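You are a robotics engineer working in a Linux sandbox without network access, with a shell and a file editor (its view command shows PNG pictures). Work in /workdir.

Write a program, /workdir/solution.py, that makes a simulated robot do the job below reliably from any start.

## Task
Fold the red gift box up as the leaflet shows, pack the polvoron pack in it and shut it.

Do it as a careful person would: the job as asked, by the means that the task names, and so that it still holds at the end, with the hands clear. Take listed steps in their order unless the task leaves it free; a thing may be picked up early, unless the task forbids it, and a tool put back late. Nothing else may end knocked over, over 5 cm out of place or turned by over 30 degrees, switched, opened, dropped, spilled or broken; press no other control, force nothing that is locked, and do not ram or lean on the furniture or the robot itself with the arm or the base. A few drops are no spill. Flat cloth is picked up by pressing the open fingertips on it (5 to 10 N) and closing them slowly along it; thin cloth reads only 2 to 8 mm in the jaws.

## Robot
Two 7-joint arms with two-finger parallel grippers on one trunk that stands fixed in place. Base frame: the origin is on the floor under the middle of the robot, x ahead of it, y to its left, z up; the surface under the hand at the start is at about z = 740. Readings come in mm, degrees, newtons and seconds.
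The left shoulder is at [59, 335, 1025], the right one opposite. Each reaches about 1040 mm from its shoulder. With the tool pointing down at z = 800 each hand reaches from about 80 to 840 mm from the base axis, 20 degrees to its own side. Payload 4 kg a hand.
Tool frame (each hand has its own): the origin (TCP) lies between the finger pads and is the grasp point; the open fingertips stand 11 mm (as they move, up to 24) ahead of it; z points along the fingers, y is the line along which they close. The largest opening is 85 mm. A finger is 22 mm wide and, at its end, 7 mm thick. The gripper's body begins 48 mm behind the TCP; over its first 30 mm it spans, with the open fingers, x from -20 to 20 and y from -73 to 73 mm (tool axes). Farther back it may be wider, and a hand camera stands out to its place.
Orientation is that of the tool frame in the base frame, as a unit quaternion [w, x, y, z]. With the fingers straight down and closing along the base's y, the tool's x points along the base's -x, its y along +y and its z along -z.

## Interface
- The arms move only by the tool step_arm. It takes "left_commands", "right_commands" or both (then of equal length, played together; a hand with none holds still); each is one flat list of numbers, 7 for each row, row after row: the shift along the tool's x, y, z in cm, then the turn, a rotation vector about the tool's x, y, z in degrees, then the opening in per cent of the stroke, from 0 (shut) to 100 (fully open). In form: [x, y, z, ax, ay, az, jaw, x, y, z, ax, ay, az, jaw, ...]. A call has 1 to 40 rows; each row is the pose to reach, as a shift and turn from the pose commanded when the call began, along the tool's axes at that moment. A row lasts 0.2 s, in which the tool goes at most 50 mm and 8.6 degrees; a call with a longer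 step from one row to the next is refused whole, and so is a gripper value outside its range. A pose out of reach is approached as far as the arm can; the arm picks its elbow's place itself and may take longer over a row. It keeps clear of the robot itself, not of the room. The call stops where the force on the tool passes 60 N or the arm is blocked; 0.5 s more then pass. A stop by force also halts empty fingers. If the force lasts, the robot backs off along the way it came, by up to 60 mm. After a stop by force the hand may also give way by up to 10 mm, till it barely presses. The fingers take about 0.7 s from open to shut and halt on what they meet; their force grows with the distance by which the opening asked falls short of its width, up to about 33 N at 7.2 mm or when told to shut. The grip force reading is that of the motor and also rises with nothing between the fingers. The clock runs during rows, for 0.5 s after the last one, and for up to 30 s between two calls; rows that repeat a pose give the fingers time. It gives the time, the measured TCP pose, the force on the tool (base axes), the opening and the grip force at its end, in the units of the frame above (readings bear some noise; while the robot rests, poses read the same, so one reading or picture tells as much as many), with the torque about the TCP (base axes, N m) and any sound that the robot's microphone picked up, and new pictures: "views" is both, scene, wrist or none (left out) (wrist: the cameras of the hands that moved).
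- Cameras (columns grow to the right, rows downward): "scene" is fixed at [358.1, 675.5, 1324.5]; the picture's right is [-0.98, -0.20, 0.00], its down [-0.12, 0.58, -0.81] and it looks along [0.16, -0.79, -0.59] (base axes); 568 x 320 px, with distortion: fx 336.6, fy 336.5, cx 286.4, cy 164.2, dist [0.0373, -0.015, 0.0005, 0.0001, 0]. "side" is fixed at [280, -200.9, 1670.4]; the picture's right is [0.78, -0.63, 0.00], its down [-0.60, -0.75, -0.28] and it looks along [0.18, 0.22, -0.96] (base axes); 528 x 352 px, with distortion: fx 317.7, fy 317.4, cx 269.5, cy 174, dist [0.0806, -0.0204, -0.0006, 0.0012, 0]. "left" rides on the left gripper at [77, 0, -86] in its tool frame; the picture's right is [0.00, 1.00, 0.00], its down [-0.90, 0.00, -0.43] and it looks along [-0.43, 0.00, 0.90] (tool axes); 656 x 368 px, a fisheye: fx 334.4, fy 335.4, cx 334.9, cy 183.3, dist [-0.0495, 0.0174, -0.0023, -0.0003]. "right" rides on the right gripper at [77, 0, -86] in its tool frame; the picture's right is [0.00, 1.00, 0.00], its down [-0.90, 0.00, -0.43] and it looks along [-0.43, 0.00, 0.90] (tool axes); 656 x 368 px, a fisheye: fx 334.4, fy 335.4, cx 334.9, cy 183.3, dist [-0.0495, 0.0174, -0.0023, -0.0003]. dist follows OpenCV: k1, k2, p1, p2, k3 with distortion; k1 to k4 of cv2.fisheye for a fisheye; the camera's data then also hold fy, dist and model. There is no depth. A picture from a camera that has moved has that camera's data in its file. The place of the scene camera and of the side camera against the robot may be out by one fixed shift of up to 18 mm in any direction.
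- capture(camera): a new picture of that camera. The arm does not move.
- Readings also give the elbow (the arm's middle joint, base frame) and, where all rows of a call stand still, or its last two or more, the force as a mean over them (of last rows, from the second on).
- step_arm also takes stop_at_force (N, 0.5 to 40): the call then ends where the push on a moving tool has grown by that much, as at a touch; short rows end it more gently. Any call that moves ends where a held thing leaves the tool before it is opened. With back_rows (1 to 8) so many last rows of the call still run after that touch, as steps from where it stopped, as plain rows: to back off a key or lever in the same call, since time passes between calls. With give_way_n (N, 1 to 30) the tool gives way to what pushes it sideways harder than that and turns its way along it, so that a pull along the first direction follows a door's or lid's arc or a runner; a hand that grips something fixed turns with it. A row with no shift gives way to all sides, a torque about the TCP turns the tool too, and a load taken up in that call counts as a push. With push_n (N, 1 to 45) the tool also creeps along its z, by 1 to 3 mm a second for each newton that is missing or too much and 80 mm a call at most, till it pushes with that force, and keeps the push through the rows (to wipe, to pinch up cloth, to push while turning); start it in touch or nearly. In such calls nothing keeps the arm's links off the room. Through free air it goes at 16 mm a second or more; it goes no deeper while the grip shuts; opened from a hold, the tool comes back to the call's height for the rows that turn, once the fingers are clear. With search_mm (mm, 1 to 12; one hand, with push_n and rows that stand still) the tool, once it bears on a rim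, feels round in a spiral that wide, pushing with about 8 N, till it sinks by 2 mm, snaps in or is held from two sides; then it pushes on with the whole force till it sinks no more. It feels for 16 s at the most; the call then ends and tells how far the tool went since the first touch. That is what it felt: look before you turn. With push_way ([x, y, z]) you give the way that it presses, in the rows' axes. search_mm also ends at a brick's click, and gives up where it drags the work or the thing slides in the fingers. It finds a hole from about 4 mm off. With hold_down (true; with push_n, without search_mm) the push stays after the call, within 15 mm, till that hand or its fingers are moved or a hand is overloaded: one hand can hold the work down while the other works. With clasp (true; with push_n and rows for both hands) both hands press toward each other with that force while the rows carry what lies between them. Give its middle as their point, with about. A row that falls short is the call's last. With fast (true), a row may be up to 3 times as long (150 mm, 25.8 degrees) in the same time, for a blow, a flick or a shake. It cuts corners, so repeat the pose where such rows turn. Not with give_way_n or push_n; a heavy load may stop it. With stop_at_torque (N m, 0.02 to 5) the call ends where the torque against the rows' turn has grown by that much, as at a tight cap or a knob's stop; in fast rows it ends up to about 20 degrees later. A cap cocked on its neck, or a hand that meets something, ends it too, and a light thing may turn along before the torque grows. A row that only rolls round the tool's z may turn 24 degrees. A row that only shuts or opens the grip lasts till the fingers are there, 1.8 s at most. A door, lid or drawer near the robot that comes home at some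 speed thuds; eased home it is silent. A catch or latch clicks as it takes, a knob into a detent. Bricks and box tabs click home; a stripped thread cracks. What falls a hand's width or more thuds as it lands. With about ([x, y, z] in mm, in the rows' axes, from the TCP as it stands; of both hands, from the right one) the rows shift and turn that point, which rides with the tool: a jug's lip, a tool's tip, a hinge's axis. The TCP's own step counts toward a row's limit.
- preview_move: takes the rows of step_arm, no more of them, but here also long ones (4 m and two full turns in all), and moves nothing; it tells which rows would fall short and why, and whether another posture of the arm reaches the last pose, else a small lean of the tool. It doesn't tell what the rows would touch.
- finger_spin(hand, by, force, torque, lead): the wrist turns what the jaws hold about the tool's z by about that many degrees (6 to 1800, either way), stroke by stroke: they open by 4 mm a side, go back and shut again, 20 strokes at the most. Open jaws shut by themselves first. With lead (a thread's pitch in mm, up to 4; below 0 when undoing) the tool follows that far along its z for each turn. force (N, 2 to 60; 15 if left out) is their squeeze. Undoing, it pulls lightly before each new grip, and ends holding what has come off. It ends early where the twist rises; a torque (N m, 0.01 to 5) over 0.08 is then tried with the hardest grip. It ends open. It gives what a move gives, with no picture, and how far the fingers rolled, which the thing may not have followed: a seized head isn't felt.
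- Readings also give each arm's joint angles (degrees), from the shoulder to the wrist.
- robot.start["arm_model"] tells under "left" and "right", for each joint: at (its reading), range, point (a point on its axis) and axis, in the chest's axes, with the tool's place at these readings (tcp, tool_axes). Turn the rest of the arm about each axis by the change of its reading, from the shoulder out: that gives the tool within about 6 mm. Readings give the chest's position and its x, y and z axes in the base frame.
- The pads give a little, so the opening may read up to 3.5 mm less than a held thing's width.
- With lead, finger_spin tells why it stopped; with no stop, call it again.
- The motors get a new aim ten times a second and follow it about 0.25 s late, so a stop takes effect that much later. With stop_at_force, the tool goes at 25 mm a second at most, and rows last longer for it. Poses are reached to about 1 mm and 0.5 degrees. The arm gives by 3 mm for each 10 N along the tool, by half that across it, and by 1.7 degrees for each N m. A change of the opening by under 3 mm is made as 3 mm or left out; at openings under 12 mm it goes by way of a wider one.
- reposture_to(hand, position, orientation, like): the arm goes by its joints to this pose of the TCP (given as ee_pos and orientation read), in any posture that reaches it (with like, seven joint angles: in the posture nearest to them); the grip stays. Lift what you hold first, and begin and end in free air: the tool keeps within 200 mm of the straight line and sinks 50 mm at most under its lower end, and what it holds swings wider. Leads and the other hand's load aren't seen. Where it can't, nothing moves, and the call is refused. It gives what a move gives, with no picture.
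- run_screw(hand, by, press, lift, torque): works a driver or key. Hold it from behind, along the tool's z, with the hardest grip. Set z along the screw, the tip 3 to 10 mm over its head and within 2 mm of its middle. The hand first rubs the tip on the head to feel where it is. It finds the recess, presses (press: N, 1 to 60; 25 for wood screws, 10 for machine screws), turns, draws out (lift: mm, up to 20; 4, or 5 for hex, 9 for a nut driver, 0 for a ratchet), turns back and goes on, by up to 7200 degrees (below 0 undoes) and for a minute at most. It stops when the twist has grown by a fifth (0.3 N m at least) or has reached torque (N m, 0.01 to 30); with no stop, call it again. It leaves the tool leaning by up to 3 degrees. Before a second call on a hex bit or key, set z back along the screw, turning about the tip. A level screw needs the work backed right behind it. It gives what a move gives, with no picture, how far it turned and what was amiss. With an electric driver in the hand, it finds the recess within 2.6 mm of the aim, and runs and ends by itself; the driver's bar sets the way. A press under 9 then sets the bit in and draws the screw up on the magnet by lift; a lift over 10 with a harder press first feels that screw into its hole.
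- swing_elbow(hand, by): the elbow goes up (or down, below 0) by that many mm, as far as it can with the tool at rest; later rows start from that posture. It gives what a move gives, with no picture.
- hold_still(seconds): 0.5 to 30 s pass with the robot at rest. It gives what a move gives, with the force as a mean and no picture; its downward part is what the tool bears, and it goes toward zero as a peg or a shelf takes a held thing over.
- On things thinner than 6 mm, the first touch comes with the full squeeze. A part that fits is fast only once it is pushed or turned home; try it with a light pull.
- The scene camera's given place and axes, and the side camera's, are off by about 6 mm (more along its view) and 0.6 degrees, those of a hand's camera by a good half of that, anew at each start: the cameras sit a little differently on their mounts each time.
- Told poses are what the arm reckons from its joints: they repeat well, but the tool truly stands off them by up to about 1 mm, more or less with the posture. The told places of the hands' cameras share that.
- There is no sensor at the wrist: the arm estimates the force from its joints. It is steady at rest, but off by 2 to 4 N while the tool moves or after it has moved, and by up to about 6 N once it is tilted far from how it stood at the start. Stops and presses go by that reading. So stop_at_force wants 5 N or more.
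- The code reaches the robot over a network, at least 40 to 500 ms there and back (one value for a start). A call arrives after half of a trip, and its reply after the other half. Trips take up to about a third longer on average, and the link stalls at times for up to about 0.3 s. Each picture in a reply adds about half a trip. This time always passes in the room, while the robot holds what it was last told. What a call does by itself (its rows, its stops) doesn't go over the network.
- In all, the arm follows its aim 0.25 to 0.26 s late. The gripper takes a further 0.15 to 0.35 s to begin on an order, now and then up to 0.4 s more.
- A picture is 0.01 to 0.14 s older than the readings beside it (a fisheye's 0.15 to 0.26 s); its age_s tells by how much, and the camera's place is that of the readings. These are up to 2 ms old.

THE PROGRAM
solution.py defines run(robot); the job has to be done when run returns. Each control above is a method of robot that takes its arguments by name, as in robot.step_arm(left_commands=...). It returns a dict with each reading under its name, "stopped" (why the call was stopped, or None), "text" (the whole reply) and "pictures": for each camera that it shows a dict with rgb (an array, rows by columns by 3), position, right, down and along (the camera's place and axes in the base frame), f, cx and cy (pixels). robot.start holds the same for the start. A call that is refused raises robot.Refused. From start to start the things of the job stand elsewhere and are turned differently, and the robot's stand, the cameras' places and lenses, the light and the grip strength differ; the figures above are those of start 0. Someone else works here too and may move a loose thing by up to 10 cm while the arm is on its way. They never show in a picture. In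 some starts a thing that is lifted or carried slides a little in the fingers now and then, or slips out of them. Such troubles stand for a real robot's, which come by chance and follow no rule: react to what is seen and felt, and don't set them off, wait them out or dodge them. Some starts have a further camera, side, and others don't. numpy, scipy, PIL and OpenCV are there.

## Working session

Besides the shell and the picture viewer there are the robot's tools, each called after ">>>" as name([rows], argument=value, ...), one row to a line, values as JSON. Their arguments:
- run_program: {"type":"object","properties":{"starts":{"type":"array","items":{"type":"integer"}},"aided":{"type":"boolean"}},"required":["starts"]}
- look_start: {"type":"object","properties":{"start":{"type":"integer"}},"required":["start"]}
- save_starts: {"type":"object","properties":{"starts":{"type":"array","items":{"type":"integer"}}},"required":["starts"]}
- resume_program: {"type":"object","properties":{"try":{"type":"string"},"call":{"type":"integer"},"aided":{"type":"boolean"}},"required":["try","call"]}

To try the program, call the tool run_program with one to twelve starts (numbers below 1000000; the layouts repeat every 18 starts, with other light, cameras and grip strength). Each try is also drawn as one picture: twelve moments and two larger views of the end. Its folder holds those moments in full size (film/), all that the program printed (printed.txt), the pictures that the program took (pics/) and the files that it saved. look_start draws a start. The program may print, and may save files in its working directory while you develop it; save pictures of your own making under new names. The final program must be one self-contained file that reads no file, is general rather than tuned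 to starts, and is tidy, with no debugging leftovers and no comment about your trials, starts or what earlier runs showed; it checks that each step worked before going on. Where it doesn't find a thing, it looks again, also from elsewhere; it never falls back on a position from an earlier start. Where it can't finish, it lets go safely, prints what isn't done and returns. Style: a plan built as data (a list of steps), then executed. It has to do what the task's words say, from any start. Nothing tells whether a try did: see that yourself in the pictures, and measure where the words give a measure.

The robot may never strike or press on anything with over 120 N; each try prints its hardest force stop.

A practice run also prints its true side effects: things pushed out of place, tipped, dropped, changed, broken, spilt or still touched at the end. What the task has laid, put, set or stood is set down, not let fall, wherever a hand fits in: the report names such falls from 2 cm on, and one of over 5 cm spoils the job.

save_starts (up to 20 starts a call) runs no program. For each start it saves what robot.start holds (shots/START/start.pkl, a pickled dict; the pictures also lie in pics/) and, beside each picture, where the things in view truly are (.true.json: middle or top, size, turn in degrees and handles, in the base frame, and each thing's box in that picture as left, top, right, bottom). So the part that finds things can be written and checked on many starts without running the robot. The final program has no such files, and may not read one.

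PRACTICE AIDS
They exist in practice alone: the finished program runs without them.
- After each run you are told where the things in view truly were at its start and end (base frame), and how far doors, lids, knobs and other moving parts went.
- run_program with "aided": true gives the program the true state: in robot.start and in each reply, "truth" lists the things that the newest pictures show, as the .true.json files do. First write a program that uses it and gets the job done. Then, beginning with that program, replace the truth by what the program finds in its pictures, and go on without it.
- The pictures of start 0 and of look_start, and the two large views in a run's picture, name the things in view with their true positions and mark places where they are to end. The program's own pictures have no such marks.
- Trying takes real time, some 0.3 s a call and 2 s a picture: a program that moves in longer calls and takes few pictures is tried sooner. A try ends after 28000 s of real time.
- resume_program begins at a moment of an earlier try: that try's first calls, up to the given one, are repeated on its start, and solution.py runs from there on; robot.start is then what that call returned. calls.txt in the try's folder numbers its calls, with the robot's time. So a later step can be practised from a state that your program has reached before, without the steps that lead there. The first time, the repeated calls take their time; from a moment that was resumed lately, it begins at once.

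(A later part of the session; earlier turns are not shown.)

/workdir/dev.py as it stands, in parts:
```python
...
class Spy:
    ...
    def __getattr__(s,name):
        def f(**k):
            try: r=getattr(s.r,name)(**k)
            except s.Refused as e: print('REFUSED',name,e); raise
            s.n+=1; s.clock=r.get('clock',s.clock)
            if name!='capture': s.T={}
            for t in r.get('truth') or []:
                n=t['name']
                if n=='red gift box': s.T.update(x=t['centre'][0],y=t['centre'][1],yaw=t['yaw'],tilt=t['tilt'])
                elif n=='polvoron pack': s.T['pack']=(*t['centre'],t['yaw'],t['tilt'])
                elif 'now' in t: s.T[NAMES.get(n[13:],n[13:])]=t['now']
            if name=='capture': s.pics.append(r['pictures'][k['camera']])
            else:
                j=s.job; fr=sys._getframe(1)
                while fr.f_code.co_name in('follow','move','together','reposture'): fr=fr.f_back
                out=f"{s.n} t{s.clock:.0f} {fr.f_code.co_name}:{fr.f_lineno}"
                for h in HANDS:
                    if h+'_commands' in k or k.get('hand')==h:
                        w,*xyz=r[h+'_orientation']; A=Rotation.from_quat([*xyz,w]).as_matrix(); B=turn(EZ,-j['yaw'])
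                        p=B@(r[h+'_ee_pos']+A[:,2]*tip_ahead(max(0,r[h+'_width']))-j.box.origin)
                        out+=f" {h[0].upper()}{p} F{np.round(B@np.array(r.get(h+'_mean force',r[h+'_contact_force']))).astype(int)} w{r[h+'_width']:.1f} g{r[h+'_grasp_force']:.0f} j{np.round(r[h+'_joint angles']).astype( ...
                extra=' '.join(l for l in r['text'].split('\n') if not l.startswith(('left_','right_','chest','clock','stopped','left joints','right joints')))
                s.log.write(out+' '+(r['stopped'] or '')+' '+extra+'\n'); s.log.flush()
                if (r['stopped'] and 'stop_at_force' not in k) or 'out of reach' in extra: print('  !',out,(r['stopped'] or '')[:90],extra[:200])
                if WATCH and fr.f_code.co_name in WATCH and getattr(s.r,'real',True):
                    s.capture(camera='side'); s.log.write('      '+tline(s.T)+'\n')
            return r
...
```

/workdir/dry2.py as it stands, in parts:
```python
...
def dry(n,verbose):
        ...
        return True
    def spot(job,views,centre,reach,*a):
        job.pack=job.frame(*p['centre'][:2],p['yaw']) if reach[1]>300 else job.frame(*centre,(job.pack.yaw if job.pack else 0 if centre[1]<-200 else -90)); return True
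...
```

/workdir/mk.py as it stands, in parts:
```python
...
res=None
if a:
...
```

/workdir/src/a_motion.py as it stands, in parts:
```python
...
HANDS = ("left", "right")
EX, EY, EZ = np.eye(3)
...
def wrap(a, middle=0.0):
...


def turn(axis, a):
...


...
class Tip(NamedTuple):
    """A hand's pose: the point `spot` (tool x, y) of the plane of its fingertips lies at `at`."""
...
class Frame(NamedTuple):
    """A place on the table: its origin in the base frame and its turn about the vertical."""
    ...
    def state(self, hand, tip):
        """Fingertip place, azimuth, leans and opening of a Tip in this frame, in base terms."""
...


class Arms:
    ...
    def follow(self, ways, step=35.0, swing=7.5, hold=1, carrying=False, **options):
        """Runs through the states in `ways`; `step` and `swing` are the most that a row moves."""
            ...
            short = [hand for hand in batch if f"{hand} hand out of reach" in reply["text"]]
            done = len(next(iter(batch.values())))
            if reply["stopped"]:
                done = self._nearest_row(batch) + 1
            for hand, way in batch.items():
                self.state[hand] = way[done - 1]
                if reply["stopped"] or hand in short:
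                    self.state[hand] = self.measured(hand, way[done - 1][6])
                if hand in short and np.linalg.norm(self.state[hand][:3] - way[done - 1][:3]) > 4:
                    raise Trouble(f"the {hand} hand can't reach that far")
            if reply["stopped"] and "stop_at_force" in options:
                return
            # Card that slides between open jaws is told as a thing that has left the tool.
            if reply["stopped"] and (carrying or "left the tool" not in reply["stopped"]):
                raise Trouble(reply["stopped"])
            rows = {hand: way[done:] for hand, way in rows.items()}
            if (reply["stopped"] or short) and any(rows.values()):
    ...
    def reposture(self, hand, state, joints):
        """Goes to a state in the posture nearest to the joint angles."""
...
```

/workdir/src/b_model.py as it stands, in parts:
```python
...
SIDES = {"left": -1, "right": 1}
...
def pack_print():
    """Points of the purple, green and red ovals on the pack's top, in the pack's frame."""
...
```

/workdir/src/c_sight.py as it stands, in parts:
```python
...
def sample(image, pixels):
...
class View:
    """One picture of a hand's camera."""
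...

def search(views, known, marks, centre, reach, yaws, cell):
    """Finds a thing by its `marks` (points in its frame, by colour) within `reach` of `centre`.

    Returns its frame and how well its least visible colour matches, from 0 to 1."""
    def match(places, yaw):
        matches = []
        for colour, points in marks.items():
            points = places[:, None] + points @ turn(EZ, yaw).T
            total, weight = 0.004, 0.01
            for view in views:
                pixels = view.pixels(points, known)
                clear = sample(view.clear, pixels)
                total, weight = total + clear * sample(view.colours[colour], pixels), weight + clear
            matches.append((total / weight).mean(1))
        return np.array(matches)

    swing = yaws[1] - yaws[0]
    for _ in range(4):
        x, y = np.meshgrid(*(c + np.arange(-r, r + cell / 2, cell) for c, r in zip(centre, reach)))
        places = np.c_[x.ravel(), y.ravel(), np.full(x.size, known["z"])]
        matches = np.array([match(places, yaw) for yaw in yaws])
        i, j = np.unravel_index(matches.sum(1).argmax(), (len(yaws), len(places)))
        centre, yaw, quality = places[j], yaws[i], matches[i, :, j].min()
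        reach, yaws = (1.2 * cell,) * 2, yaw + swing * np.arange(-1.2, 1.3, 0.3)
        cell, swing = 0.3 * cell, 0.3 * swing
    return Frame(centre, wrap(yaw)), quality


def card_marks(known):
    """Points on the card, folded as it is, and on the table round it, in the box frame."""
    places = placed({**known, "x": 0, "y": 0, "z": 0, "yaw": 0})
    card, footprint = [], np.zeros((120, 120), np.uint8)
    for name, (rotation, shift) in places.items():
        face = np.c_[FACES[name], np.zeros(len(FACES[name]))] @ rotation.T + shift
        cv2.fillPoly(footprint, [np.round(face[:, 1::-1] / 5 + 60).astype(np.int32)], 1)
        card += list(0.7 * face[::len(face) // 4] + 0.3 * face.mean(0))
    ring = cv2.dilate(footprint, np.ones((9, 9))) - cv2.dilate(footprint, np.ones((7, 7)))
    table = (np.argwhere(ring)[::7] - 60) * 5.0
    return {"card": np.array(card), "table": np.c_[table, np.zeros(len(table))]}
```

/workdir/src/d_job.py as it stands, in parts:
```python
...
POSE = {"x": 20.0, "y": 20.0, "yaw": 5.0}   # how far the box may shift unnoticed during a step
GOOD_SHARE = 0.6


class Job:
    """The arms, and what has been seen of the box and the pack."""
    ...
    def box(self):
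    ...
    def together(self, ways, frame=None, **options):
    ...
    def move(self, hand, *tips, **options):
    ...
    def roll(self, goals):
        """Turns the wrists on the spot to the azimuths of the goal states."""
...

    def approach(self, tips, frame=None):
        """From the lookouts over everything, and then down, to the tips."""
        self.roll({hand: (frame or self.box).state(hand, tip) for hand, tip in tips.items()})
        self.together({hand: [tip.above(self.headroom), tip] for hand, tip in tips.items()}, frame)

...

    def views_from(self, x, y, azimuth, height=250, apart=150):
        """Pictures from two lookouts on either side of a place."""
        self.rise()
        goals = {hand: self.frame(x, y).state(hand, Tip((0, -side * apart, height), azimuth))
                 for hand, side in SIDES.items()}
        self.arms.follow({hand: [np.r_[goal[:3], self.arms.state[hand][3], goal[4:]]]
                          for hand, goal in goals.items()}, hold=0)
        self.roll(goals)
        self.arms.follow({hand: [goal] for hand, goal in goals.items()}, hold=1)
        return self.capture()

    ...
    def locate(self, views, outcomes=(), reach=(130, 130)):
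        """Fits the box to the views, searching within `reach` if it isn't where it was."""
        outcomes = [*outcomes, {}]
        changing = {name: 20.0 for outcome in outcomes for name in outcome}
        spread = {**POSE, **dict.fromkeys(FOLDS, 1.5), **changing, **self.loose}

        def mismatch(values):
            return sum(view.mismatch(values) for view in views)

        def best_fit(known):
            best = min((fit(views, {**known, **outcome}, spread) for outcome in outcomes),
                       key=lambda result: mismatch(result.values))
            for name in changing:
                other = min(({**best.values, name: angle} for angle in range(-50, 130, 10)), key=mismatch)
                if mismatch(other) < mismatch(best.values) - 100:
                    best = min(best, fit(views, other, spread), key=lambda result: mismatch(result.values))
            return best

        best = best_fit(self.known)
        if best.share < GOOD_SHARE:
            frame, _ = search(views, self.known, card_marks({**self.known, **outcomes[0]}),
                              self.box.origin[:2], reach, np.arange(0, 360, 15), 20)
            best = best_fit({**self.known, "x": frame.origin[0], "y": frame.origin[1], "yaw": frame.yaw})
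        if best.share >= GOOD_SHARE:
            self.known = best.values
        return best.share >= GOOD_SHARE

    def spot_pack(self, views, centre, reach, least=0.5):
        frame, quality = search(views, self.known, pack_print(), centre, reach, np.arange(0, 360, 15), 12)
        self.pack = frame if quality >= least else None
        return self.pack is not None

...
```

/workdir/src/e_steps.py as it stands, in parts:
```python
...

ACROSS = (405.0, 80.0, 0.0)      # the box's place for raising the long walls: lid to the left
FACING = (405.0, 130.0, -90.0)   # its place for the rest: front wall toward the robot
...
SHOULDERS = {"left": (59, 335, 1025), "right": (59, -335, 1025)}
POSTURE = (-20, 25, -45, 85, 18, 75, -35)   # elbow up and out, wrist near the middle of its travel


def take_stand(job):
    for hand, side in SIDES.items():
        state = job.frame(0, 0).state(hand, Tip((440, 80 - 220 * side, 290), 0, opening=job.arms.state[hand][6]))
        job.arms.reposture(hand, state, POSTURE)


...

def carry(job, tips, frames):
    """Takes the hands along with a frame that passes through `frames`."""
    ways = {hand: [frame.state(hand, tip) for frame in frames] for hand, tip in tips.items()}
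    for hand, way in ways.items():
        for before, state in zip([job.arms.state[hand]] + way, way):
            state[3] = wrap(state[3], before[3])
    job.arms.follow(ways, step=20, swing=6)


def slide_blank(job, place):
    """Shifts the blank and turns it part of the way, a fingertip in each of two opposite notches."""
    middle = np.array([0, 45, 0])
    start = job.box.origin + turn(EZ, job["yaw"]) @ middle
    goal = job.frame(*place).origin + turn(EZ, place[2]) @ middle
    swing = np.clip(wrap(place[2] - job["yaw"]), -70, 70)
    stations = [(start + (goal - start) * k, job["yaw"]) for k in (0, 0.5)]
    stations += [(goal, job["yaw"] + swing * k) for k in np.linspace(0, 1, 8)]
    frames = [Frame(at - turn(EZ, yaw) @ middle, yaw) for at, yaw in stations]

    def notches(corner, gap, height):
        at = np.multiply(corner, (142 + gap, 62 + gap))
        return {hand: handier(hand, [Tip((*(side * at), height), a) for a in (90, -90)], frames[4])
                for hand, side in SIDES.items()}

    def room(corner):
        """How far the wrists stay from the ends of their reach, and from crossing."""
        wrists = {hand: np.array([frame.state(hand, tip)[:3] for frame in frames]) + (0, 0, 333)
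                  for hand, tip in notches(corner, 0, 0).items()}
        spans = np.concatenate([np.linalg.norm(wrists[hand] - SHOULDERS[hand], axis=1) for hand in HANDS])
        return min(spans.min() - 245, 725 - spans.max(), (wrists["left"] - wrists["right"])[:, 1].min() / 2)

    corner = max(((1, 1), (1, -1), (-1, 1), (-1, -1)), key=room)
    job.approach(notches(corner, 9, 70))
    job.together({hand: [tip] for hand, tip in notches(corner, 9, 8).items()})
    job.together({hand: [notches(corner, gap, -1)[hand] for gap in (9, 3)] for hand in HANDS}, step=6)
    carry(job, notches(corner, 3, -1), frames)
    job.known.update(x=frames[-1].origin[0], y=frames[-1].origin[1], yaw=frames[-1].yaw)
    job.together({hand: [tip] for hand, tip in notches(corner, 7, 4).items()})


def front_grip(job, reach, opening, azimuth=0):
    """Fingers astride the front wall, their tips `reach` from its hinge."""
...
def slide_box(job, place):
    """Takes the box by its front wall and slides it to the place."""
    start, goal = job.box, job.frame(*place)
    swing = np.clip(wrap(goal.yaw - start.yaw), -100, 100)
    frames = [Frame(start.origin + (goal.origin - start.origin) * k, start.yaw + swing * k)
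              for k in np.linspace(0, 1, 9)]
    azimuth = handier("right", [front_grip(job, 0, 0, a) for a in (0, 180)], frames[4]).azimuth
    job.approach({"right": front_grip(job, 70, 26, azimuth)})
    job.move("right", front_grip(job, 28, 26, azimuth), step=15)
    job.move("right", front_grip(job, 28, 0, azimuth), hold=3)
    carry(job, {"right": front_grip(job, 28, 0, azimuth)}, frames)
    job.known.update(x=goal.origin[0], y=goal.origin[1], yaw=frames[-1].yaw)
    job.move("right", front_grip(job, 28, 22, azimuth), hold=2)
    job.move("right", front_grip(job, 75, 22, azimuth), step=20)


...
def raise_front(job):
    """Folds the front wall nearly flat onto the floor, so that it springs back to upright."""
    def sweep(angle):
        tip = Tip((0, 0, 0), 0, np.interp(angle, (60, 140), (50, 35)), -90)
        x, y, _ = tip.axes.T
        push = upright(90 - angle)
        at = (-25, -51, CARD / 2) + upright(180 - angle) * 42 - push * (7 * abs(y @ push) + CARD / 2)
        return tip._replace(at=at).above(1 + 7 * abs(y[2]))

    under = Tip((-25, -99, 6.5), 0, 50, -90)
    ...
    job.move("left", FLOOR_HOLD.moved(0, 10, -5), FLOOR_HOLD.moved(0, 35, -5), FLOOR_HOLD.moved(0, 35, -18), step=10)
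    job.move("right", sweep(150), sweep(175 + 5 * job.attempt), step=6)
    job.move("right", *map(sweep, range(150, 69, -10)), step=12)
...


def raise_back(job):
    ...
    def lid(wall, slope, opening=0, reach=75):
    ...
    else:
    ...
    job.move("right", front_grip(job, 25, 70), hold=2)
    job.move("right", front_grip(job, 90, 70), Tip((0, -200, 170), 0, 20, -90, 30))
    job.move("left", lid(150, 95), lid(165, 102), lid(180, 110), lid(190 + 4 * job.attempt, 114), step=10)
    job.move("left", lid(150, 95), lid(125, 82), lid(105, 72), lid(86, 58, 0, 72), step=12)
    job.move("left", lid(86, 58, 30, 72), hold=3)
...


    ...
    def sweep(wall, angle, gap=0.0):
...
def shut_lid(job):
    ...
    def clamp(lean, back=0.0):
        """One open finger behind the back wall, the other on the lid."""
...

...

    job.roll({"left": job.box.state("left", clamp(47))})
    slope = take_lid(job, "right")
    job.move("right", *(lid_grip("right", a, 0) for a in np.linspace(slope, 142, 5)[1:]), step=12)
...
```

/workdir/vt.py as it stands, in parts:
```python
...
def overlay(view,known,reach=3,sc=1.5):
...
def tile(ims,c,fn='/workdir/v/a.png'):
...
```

```bash
cd /workdir; head -22 runs/035_start14/printed.txt | cut -c1-200; sed -n '1,4p' runs/035_start1/moves.txt | cut -c1-250; grep -A22 "^#4" runs/035_start1/moves.txt | cut -c1-220; grep -A40 "^#8" runs/035_start5/moves.txt | cut -c1-200
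```

```text
#0 take a stand n0 t0
#1 find the box and the pack n2 t16
  look n11 ok=True sh1.00 box 352,289,-88 err [2.6 1.  0. ] 
  pack None (380.0, -75.0, 753.0, -90.0, 0)
  look n16 ok=True sh1.00 box 352,289,-88 err [2.5 1.1 0.1] 
  pack None (380.0, -75.0, 753.0, -90.0, 0)
  look n21 ok=True sh1.00 box 351,289,-88 err [2.1 1.2 0.3] 
  pack [381.3 -74.2 -90.4] (380.0, -75.0, 753.0, -90.0, 0)
#2 feel the table n21 t50
  look n30 ok=True sh1.00 box 350,287,-88 err [ 0.8 -0.7  0.2] 
#3 put the pack aside n30 t72
  pack [382.6 -75.5 -90.4] (380.0, -75.0, 753.0, -90.0, 0)
  pack [382.  -76.4 -90.5] (380.0, -75.0, 753.0, -90.0, 0)
  pack [ 452.8 -303.9  179.6] (453.0, -301.0, 753.0, -180.0, 0)
#4 calibrate the cameras n44 t92
  look n55 ok=True sh1.00 box 386,81,-20 err [ 0.3 -0.9 -0.6] 
  look n67 ok=True sh0.99 box 399,78,-2 err [-0.3 -1.7 -0.3] 
#5 lift the tuck's edge n84 t143
  look n99 ok=True sh0.99 box 400,78,-3 err [ 0.6  0.5 -0.7] tu=17(17)
#6 lift the front wall's edge n99 t167
  look n114 ok=True sh0.97 box 400,79,-3 err [ 0.8 -0.  -0.8] fr=17(18)
#7 raise the front wall n114 t189
#0 take a stand
1 t9 take_stand:632 L[440.3 299.7 289.9] F[0 2 1] w85.0 g0 j[-31  16 -45  94  12  75 -16]  
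2 t19 take_stand:632 R[ 440.  -139.7  289.9] F[0 0 1] w85.0 g0 j[-10  26 -56  86  21  79 -46]  
#1 find the box and the pack
#4 calibrate the cameras
38 t84 roll:542 L[ 25.2 177.5 250.3] F[-1  2  2] w0.0 g16 j[-27  24 -40  88  16  74  71] R[ -63.4 -447.9  109.8] F[-2  0  2] w61.9 g0 j[-42  62 -89 110  63  79  28]  
39 t88 approach:547 L[150.4  70.8  70.3] F[1 0 2] w0.0 g16 j[ -6  52 -31  73  27  62  58] R[-151.5  -70.8   69.8] F[-2  0  0] w0.0 g16 j[ 18  63 -74  94  63  74 -10]  
40 t89 slide_blank:714 L[150.2  70.9   8.2] F[1 0 3] w0.0 g16 j[ -5  56 -29  76  29  55  56] R[-151.2  -70.5    8.1] F[0 0 0] w0.0 g16 j[ 19  68 -70  96  68  69 -14]  
41 t91 slide_blank:715 L[145.5  65.4  -0.2] F[1 3 4] w0.0 g16 j[ -4  57 -28  77  30  53  55] R[-146.1  -65.2   -0.4] F[-2 -1  4] w0.0 g16 j[ 20  69 -69  94  69  69 -13]  
42 t94 carry:687 L[64.7 -9.3  1.6] F[-1  6 11] w0.0 g11 j[  4  52 -28  89  30  47  46] R[-233.5 -121.2   -1.4] F[ 1 -1  0] w0.0 g16 j[ 19  64 -69 114  72  62 -34]  
43 t96 slide_blank:718 L[148.8  68.2   3.6] F[2 0 2] w0.0 g16 j[  4  52 -28  88  30  48  46] R[-148.8  -68.8    3.8] F[ 2 -1  0] w0.0 g16 j[ 19  63 -70 115  72  62 -34]  
44 t97 rise:535 L[148.8  69.1  80. ] F[1 2 2] w0.0 g16 j[  2  45 -32  85  26  57  49] R[-149.2  -68.7   80.4] F[0 0 1] w0.0 g16 j[ 16  56 -78 112  61  68 -28]  
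45 t100 views_from:557 L[ 59.5 179.1 250.4] F[1 0 1] w0.0 g16 j[-19  20 -40  93  13  72  67] R[  60.1 -120.4  250. ] F[-1  0  1] w0.0 g16 j[  0  53 -87  75  53  96  14]  
46 t102 roll:542 L[ 59.4 178.4 249.7] F[1 2 2] w0.0 g16 j[31 17 28 95 -8 71 -2] R[  60.4 -119.3  250.4] F[0 0 1] w0.0 g16 j[ 26  28 -17  76   8  77 -42]  
47 t103 views_from:560 L[ 59.2 178.4 249.7] F[0 3 1] w0.0 g16 j[31 16 28 95 -8 71 -2] R[  60.4 -119.4  250. ] F[0 0 1] w0.0 g16 j[ 26  29 -17  76   8  77 -42]  
50 t106 roll:542 L[ 22.4 150.4 250.2] F[1 2 3] w0.0 g16 j[-20  21 -42  93  15  72  69] R[  43.6 -147.7  250.1] F[0 0 1] w0.0 g16 j[  7  36 -52  75  28  82  29]  
51 t109 approach:547 L[150.9  70.5  69.6] F[1 1 3] w0.0 g16 j[  0  49 -32  80  28  59  56] R[-151.2  -71.    69.7] F[0 0 1] w0.0 g16 j[ 32  41 -44 104  37  50  -7]  
52 t110 slide_blank:714 L[151.1  70.8   7.3] F[2 3 2] w0.0 g16 j[  1  54 -29  83  31  51  54] R[-151.2  -71.     8. ] F[0 1 0] w0.0 g16 j[ 36  47 -38 107  43  41 -12]  
53 t112 slide_blank:715 L[145.4  64.4  -0.4] F[2 3 4] w0.0 g16 j[  2  54 -29  84  31  50  52] R[-145.6  -64.9   -0.2] F[-3 -1  5] w0.0 g16 j[ 36  48 -37 106  43  41 -12]  
54 t116 carry:687 L[116.4  39.3   1.4] F[ 1 -3  6] w0.0 g11 j[  5  52 -28  89  30  47  46] R[-164.6 -105.9   -0.9] F[-1  0  1] w0.0 g15 j[ 34  45 -37 115  47  36 -13]  
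55 t117 slide_blank:718 L[149.1  69.4   3.6] F[0 4 3] w0.0 g16 j[  4  52 -28  88  30  47  46] R[-148.7  -69.2    4.2] F[0 1 1] w0.0 g16 j[ 34  44 -38 116  47  36 -14]  
56 t118 rise:535 L[149.1  68.9  79.9] F[2 1 2] w0.0 g16 j[  2  45 -31  85  26  57  50] R[-148.7  -69.4   80.2] F[-1  0  0] w0.0 g16 j[ 28  36 -46 112  36  46  -5]  
57 t120 views_from:557 L[ 59.  178.9 249.9] F[1 4 2] w0.0 g16 j[-20  20 -40  93  14  72  66] R[  60.1 -119.7  250.6] F[-1  1  1] w0.0 g16 j[  7  36 -53  75  28  82  32]  
58 t122 roll:542 L[ 59.  178.5 249.6] F[2 2 1] w0.0 g16 j[32 17 29 95 -9 71 -1] R[  59.9 -119.8  250.2] F[-2  0  1] w0.0 g16 j[ 48  28  20  77  -9  77 -28]  
59 t124 views_from:560 L[ 59.3 178.8 249.6] F[2 2 1] w0.0 g16 j[32 17 29 95 -8 71 -1] R[  59.8 -120.1  250.4] F[-2  0  1] w0.0 g16 j[ 48  28  20  77  -9  77 -28]  
62 t126 views_from:557 L[ 53.3 199.1 210.4] F[0 0 1] w0.0 g16 j[ 27  20  29  97 -11  65   5] R[ 78.  -98.1 210.7] F[ 0 -1  1] w0.0 g16 j[ 48  33  19  75 -11  73 -29]  
63 t127 views_from:560 L[ 53.3 198.9 210.2] F[1 1 2] w0.0 g16 j[ 27  20  29  97 -11  65   5] R[ 78.  -98.6 210.3] F[ 0 -1  0] w0.0 g16 j[ 48  33  19  75 -11  73 -29]  
#8 raise the back wall
120 t232 approach:547 L[ -0.3 255.4  80.6] F[ 2 -1 -1] w50.4 g0 j[-46  50 -10 106 -36  68  65] R[-25.9 -54.   71.6] F[1 1 2] w30.0 g0 j[ 70  39  36 101 -32  49 -21]  
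121 t234 raise_back:888 R[-25.1 -52.   26.9] F[-1 -1  3] w30.0 g0 j[ 68  43  32 102 -35  43 -18]  
122 t236 raise_back:889 R[-25.3 -52.   27.6] F[-1 -1  2] w2.0 g31 j[ 68  43  32 102 -35  43 -18]  
123 t242 raise_back:891 L[ -0.  161.8  63.2] F[0 7 2] w50.7 g0 j[-43  58 -17 113 -44  59  70]  
124 t244 raise_back:893 L[ -0.7 170.2  42.4] F[ 2  2 -2] w2.0 g31 j[-44  62 -16 110 -42  60  72]  
125 t247 raise_back:894 L[  0.1  93.7 120.9] F[ 0  6 -3] w2.0 g31 j[ -6  22 -10 121 -33  41  23]  
126 t249 raise_back:900 L[  0.   28.4 120.4] F[-1  3  1] w2.0 g30 j[ 30  23   1 111  -7  44 -23]  
127 t251 raise_back:901 R[-25.1 -51.8  27.3] F[-1 -2  0] w70.0 g0 j[ 68  44  31 102 -36  42 -18]  
128 t254 raise_back:902 R[  -0.6 -200.3  171.2] F[1 0 3] w30.5 g0 j[ 43  16  34 117 -38  51  13]  
129 t260 raise_back:903 L[  1.1 -38.7  77.4] F[ 1 -9 28] w2.5 g31 j[ 22  61 -60  83  55  92 -89]  
130 t264 raise_back:904 L[  0.1  92.6 115.6] F[1 1 1] w2.0 g31 j[-52  69 -92 122  56  52 -62]  
131 t267 raise_back:905 L[ -0.4  92.5 114. ] F[ 2  2 -1] w30.0 g0 j[-52  69 -92 121  56  52 -61]  
132 t268 raise_back:906 L[ -0.  141.5 193.2] F[ 1  0 -4] w30.0 g0 j[ -60   67 -104  114   44   66  -53]  
133 t270 views_from:557 L[ 56.4 180.6 249.5] F[-1  0 -2] w0.0 g28 j[-39  47 -93  93  46  90 -55] R[  62.8 -119.3  250.5] F[-1 -2  3] w0.0 g27 j[ 60  30  41  78 -20  79 -20]  
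134 t272 views_from:560 L[ 56.5 180.9 249.8] F[-2  1 -3] w0.0 g28 j[-39  46 -93  93  46  90 -56] R[  62.6 -119.3  250.7] F[-1 -2  1] w0.0 g27 j[ 60  30  41  78 -20  79 -20]  
```

```bash
cd /workdir; cat > t4.py <<'E'
from vt import *
ims=[]
for f in ('035_start14/look011','035_start1/look011'):
    L=pickle.load(open(f'runs/{f}.pkl','rb')); V=[View(h,p) for h,p in L['views']]; K=L['after']
    print(L['truth'].get('pack'),K['z'],search(V,K,pack_print(),(450,0),(220,500),np.arange(0,360,15),12))
    print(search(V,L['before'],card_marks(L['before']),(450,100),(200,400),np.arange(0,360,15),20))
    ims+=[overlay(v,K,sc=.62) for v in V]
L=pickle.load(open(f'runs/035_start1/look150.pkl','rb')); V=[View(h,p) for h,p in L['views']]; K={**L['before'],**L['outcomes'][0]}
print(search(V,K,card_marks(K),(404,80),(130,130),np.arange(0,360,15),20))
ims+=[overlay(v,K,sc=.62) for v in V]
L=pickle.load(open(f'runs/035_start5/look136.pkl','rb')); V=[View(h,p) for h,p in L['views']]
ims+=[overlay(v,L['after'],sc=.62) for v in V]
tile(ims,4)
E
python3 t4.py
```

```text
(380.0, -75.0, 753.0, -90.0, 0) 739.2635876026235 (Frame(origin=array([234.8 , 336.83, 739.26]), yaw=np.float64(-171.26999999999998)), np.float32(0.0019900498))
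(Frame(origin=array([350.72, 287.46, 740.  ]), yaw=np.float64(-88.60499999999996)), np.float32(0.98976856))
(469.0, -187.0, 753.0, -91.0, 0) 740.0 (Frame(origin=array([ 468.6, -186.6,  740. ]), yaw=np.float64(-90.54000000000002)), np.float32(0.6885645))
(Frame(origin=array([425.08, 218.2 , 740.  ]), yaw=np.float64(-119.59500000000003)), np.float32(0.86627924))
(Frame(origin=array([422.94,  50.54, 740.  ]), yaw=np.float64(-175.5)), np.float32(0.7110876))
```

View /workdir/v/a.png

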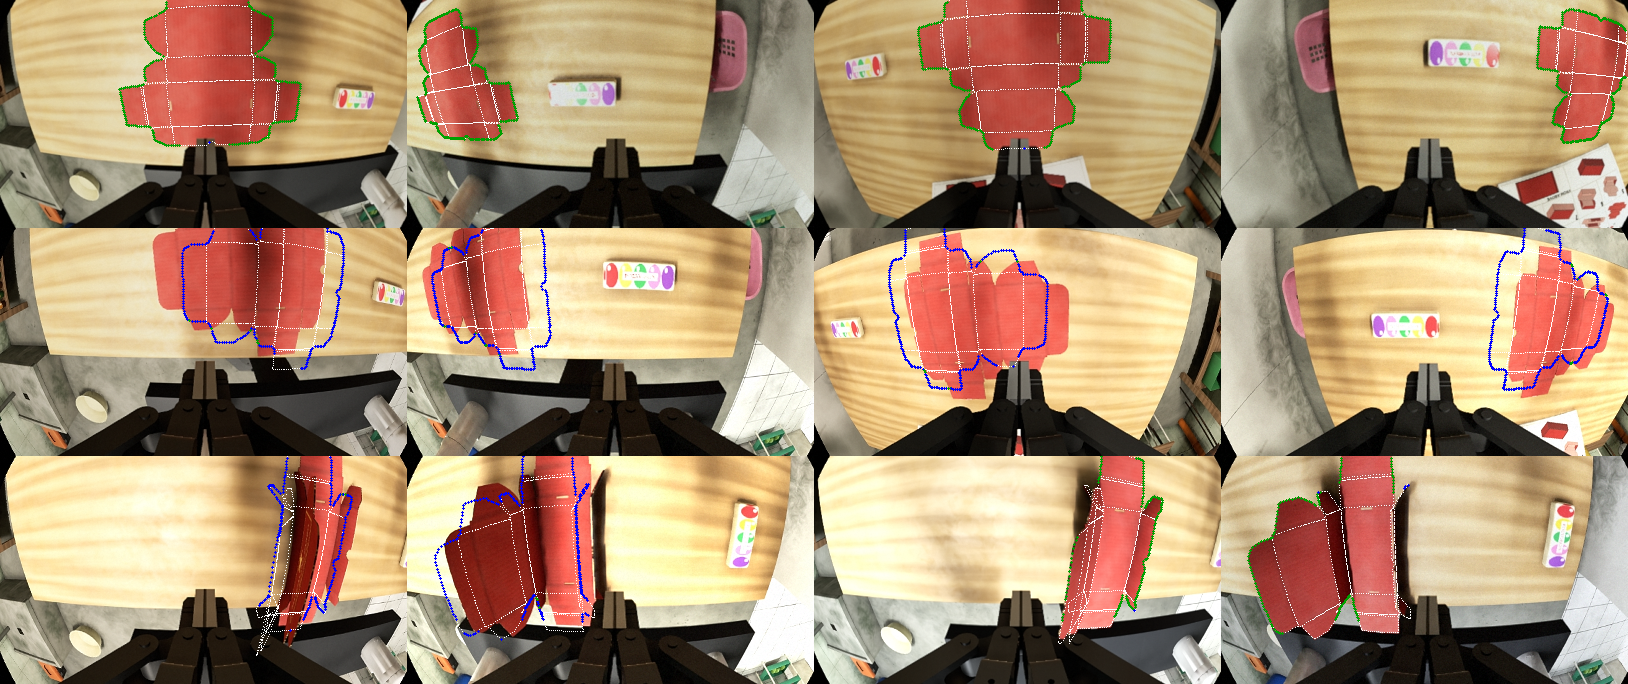

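```bash
cd /workdir; python3 - <<'P'
import re
def sub(f,a,b,n=1):
    s=open(f).read(); assert s.count(a)>=1,(f,a); open(f,'w').write(s.replace(a,b))
f='src/c_sight.py'; s=open(f).read()
a=s.index('def search('); b=s.index('def card_marks')
s=s[:a]+'''def search(views, known, marks, centre, reach, cell):
    """Finds a thing by its `marks` (points in its frame, by colour) within `reach` of `centre`.

    Returns its frame and the median of how well its colours match, from 0 to 1."""
    def best_place(centre, reach, cell, yaw):
        x, y = np.meshgrid(*(c + np.arange(-r, r + cell / 2, cell) for c, r in zip(centre, reach)))
        places = np.c_[x.ravel(), y.ravel(), np.full(x.size, known["z"])]
        matches = []
        for colour, points in marks.items():
            points = places[:, None] + points @ turn(EZ, yaw).T
            total, weight = 0.003, 0.01
            for view in views:
                pixels = view.pixels(points, known)
                clear = sample(view.clear, pixels)
                total, weight = total + clear * sample(view.colours[colour], pixels), weight + clear
            matches.append((total / weight).mean(1))
        best = np.sum(matches, axis=0).argmax()
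        return Match(np.sum(matches, axis=0)[best], np.median(matches, axis=0)[best], Frame(places[best], wrap(yaw)))

    def refined(match):
        for scale in (1, 0.35, 0.12):
            match = max((best_place(match.frame.origin[:2], (cell * scale,) * 2, cell * scale / 3,
                                    match.frame.yaw + 4 * scale * k) for k in range(-3, 4)), key=lambda m: m.score)
        return match

    rough = sorted((best_place(centre, reach, cell, yaw) for yaw in range(0, 360, 12)), key=lambda m: -m.score)
    return max(map(refined, rough[:10]), key=lambda m: m.score)


'''+s[b:]
s=s.replace('''def search(views, known, marks, centre, reach, cell):
    """Finds a thing by its `marks` (points in its frame, by colour) within `reach` of `centre`.

    Returns its frame and the median of how well its colours match, from 0 to 1."""''','''class Match(NamedTuple):
    """The sum and the median of how well a thing's colours match (0 to 1) if it lies in a frame."""
    score: float
    quality: float
    frame: Frame


def search(views, known, marks, centre, reach, cell):
    """Finds a thing by its `marks` (points in its frame, by colour) within `reach` of `centre`."""''')
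open(f,'w').write(s)

f='src/d_job.py'
sub(f,'''            frame, _ = search(views, self.known, card_marks({**self.known, **outcomes[0]}),
                              self.box.origin[:2], reach, np.arange(0, 360, 15), 20)
''','''            frame = max((search(views, self.known, card_marks({**self.known, **outcome}), self.box.origin[:2], reach, 20)
                         for outcome in outcomes), key=lambda match: match.score).frame
''')
sub(f,'''    def spot_pack(self, views, centre, reach, least=0.5):
        frame, quality = search(views, self.known, pack_print(), centre, reach, np.arange(0, 360, 15), 12)
        self.pack = frame if quality >= least else None
''','''    def spot_pack(self, views, centre, reach):
        match = search(views, self.known, pack_print(), centre, reach, 12)
        self.pack = match.frame if match.quality > 0.5 else None
''')
sub(f,'''    def approach(self, tips, frame=None):
        """From the lookouts over everything, and then down, to the tips."""
        self.roll({hand: (frame or self.box).state(hand, tip) for hand, tip in tips.items()})
''','''    def square_elbow(self, hand, state):
        """Takes the arm to a state with its elbow up and a little out, clear of the other arm."""
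        *posture, heading = POSTURES[hand]
        posture = [*posture, SIDES[hand] * (state[3] - heading)]
        swung = abs(self.arms.reading[hand + "_joint angles"][2] - posture[2]) > 20
        if swung or np.abs(state - self.arms.state[hand]).max() > 1:
            self.arms.reposture(hand, state, posture)

    def ready(self, tips, frame=None):
        """Turns the hands at their lookouts as the tips need them."""
        self.roll({hand: (frame or self.box).state(hand, tip) for hand, tip in tips.items()})
        for hand in tips:
            self.square_elbow(hand, self.arms.state[hand])

    def approach(self, tips, frame=None):
        """From the lookouts over everything, and then down, to the tips."""
        self.ready(tips, frame)
''')
sub(f,'''GOOD_SHARE = 0.6
''','''GOOD_SHARE = 0.6
POSTURES = {"left": (-22, 21, -42, 92, 15, 73, -25),    # six joint angles, and the camera's
            "right": (5, 33, -48, 76, 25, 82, 55)}      # azimuth when the seventh is zero
''')
sub(f,'''height=250, apart''','''height=260, apart''')
sub('src/a_motion.py','way[done - 1][:3]) > 4:','way[done - 1][:3]) > 30:')

f='src/e_steps.py'
sub(f,'''POSTURE = (-20, 25, -45, 85, 18, 75, -35)   # elbow up and out, wrist near the middle of its travel
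''','')
sub(f,'''        state = job.frame(0, 0).state(hand, Tip((440, 80 - 220 * side, 290), 0, opening=job.arms.state[hand][6]))
        job.arms.reposture(hand, state, POSTURE)
''','''        tip = Tip((440, 80 - 220 * side, 290), 0, opening=job.arms.state[hand][6])
        job.square_elbow(hand, job.frame(0, 0).state(hand, tip))
''')
sub(f,'ACROSS = (405.0, 80.0, 0.0)','ACROSS = (405.0, 25.0, 0.0)')
sub(f,'def carry(job, tips, frames):','def carry(job, tips, frames, **options):')
sub(f,'job.arms.follow(ways, step=20, swing=6)','job.arms.follow(ways, swing=6, **options)')
sub(f,'''    swing = np.clip(wrap(place[2] - job["yaw"]), -70, 70)
''','''    swing = wrap(place[2] - job["yaw"])
    swing /= abs(swing) // 72 + 1
    if np.linalg.norm(goal - start) > 60 and abs(swing) > 20:
        swing = 0
''')
sub(f,'''        """How far the wrists stay from the ends of their reach, and from crossing."""''','''        """How far the wrists stay from the ends of their reach and from crossing, less the way that
        fingertips go forward where the table's edge may be."""''')
sub(f,'''        return min(spans.min() - 245, 725 - spans.max(), (wrists["left"] - wrists["right"])[:, 1].min() / 2)
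''','''        apart = (wrists["left"] - wrists["right"])[:, 1].min()
        forward = sum(np.diff(np.minimum(wrist[:, 0], 345)).clip(0).sum() for wrist in wrists.values())
        return min(spans.min() - 245, 725 - spans.max(), apart / 2, 20) - forward / 6
''')
sub(f,'''notches(corner, gap, -1)[hand] for gap in (9, 3)] for hand in HANDS}, step=6)
    carry(job, notches(corner, 3, -1), frames)
    job.known.update(x=frames[-1].origin[0], y=frames[-1].origin[1], yaw=frames[-1].yaw)
    job.together({hand: [tip] for hand, tip in notches(corner, 7, 4).items()})
''','''notches(corner, gap, -2)[hand] for gap in (9, 2)] for hand in HANDS}, step=4)
    carry(job, notches(corner, 2, -2), frames, step=10, stop_at_force=20)
    job.known.update(x=frames[-1].origin[0], y=frames[-1].origin[1], yaw=frames[-1].yaw)
''')
sub(f,'''front_grip(job, 28, 0, azimuth)}, frames)''','''front_grip(job, 28, 0, azimuth)}, frames, step=20)''')
sub(f,'Tip((0, -200, 170), 0, 20, -90, 30)','Tip((0, -270, 150), 0, 25, -90, 30)')
sub(f,'sweep(175 + 5 * job.attempt)','sweep(182 + 5 * job.attempt)')
sub(f,'''    job.move("left", lid(150, 95), lid(165, 102), lid(180, 110), lid(190 + 4 * job.attempt, 114), step=10)
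''','''    job.move("left", lid(150, 95), lid(165, 102), lid(180, 110), step=10)
    job.move("left", lid(190, 114), step=10)
    with suppress(Trouble):   # a stop by force only means that the wall can go no further
        job.move("left", lid(198 + 4 * job.attempt, 117), step=5)
''')
sub(f,'''    job.roll({"left": job.box.state("left", clamp(47))})
''','''    job.ready({"left": clamp(47)})
''')
sub('dev.py',"in('follow','move','together','reposture')","in('follow','move','together','reposture','carry')")
sub('dry2.py',"def spot(job,views,centre,reach,*a)","def spot(job,views,centre,reach)")
P
cat > t4.py <<'E'
from vt import *
for f in ('035_start14/look011','035_start1/look011','035_start5/look011'):
    L=pickle.load(open(f'runs/{f}.pkl','rb')); V=[View(h,p) for h,p in L['views']]; K=L['after']
    t0=time.time(); print(L['truth'].get('pack'),search(V,K,pack_print(),(450,0),(220,500),12)); t1=time.time()
    print(L['truth'].get('x'),search(V,L['before'],card_marks(L['before']),(450,100),(200,400),20),t1-t0,time.time()-t1)
L=pickle.load(open(f'runs/035_start1/look150.pkl','rb')); V=[View(h,p) for h,p in L['views']]; K={**L['before'],**L['outcomes'][0]}
print(search(V,K,card_marks(K),(404,80),(130,130),20))
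E
python3 t4.py; python3 dry2.py | grep -v "^The"; python3 mk.py watch=raise_back stop=15
```

```text
(380.0, -75.0, 753.0, -90.0, 0) Match(score=np.float32(2.3760633), quality=np.float32(0.88976854), frame=Frame(origin=array([380.12, -74.6 , 739.26]), yaw=-90.6))
349.0 Match(score=np.float32(1.9874777), quality=np.float32(0.99373883), frame=Frame(origin=array([350.73, 287.4 , 740.  ]), yaw=-88.48)) 3.054239511489868 2.0510964393615723
(469.0, -187.0, 753.0, -91.0, 0) Match(score=np.float32(2.1428804), quality=np.float32(0.70543003), frame=Frame(origin=array([ 468.6, -186.6,  740. ]), yaw=-90.84))
486.0 Match(score=np.float32(1.9852533), quality=np.float32(0.99262667), frame=Frame(origin=array([487.2, 151.8, 740. ]), yaw=3.5200000000000102)) 2.3708178997039795 1.9563872814178467
(486.0, -124.0, 753.0, -90.0, 0) Match(score=np.float32(2.5288696), quality=np.float32(0.8431136), frame=Frame(origin=array([ 486.  , -123.52,  738.93]), yaw=-91.08))
377.0 Match(score=np.float32(1.9905299), quality=np.float32(0.99526495), frame=Frame(origin=array([379.8, 139.2, 740. ]), yaw=-99.55999999999999)) 3.50744366645813 3.1980295181274414
Match(score=np.float32(1.4445407), quality=np.float32(0.72227037), frame=Frame(origin=array([423.8,  50. , 740. ]), yaw=3.5200000000000102))
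0 [474.0, 133.0] -123.0 calls 293 646 s
   ['fold_ears:340'] right D 263 j6 46 W [ 297. -227. 1004.]
   ['shut_lid:456'] left D 674 j6 110 W [ 701.  130. 1044.]
1 [486.0, 151.0] 4.0 calls 308 610 s
2 [473.0, 268.0] -124.0 calls 329 648 s
3 [441.0, 284.0] -96.0 calls 326 645 s
   ['carry:67', 'slide_blank:102', 'bring:133'] left D 260 j6 7 W [ 263.  182. 1072.]
4 [383.0, 96.0] -90.0 calls 283 627 s
   ['carry:67', 'slide_blank:102', 'bring:133'] left D 260 j6 7 W [ 263.  181. 1072.]
5 [377.0, 139.0] -100.0 calls 290 641 s
   ['carry:67', 'slide_blank:102', 'bring:133'] left D 260 j6 7 W [ 270.  190. 1072.]
6 [402.0, 169.0] -124.0 calls 329 645 s
7 [441.0, 203.0] -8.0 calls 291 610 s
8 [420.0, 191.0] -79.0 calls 308 642 s
   ['slide_blank:100', 'bring:133'] left D 253 j6 8 W [ 262.  196. 1082.]
   ['slide_blank:101', 'bring:133'] left D 260 j6 7 W [ 271.  191. 1072.]
   ['carry:67', 'slide_blank:102', 'bring:133'] left D 264 j6 7 W [ 245.  154. 1072.]
9 [445.0, 243.0] -70.0 calls 316 626 s
10 [483.0, 105.0] -102.0 calls 307 643 s
   ['carry:67', 'slide_blank:102', 'bring:133'] left D 261 j6 7 W [ 273.  193. 1072.]
11 [421.0, 140.0] -122.0 calls 329 645 s
12 [393.0, 344.0] -112.0 calls 326 646 s
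13 [441.0, 251.0] -56.0 calls 319 630 s
14 [349.0, 288.0] -88.0 calls 327 643 s
   ['slide_blank:100', 'bring:133'] left D 260 j6 9 W [ 284.  217. 1082.]
   ['slide_blank:101', 'bring:133'] left D 264 j6 7 W [ 289.  212. 1072.]
   ['carry:67', 'slide_blank:102', 'bring:133'] left D 263 j6 7 W [ 247.  157. 1072.]
15 [450.0, 126.0] -51.0 calls 285 629 s
16 [466.0, 175.0] -71.0 calls 316 624 s
17 [503.0, 54.0] -119.0 calls 309 643 s
```

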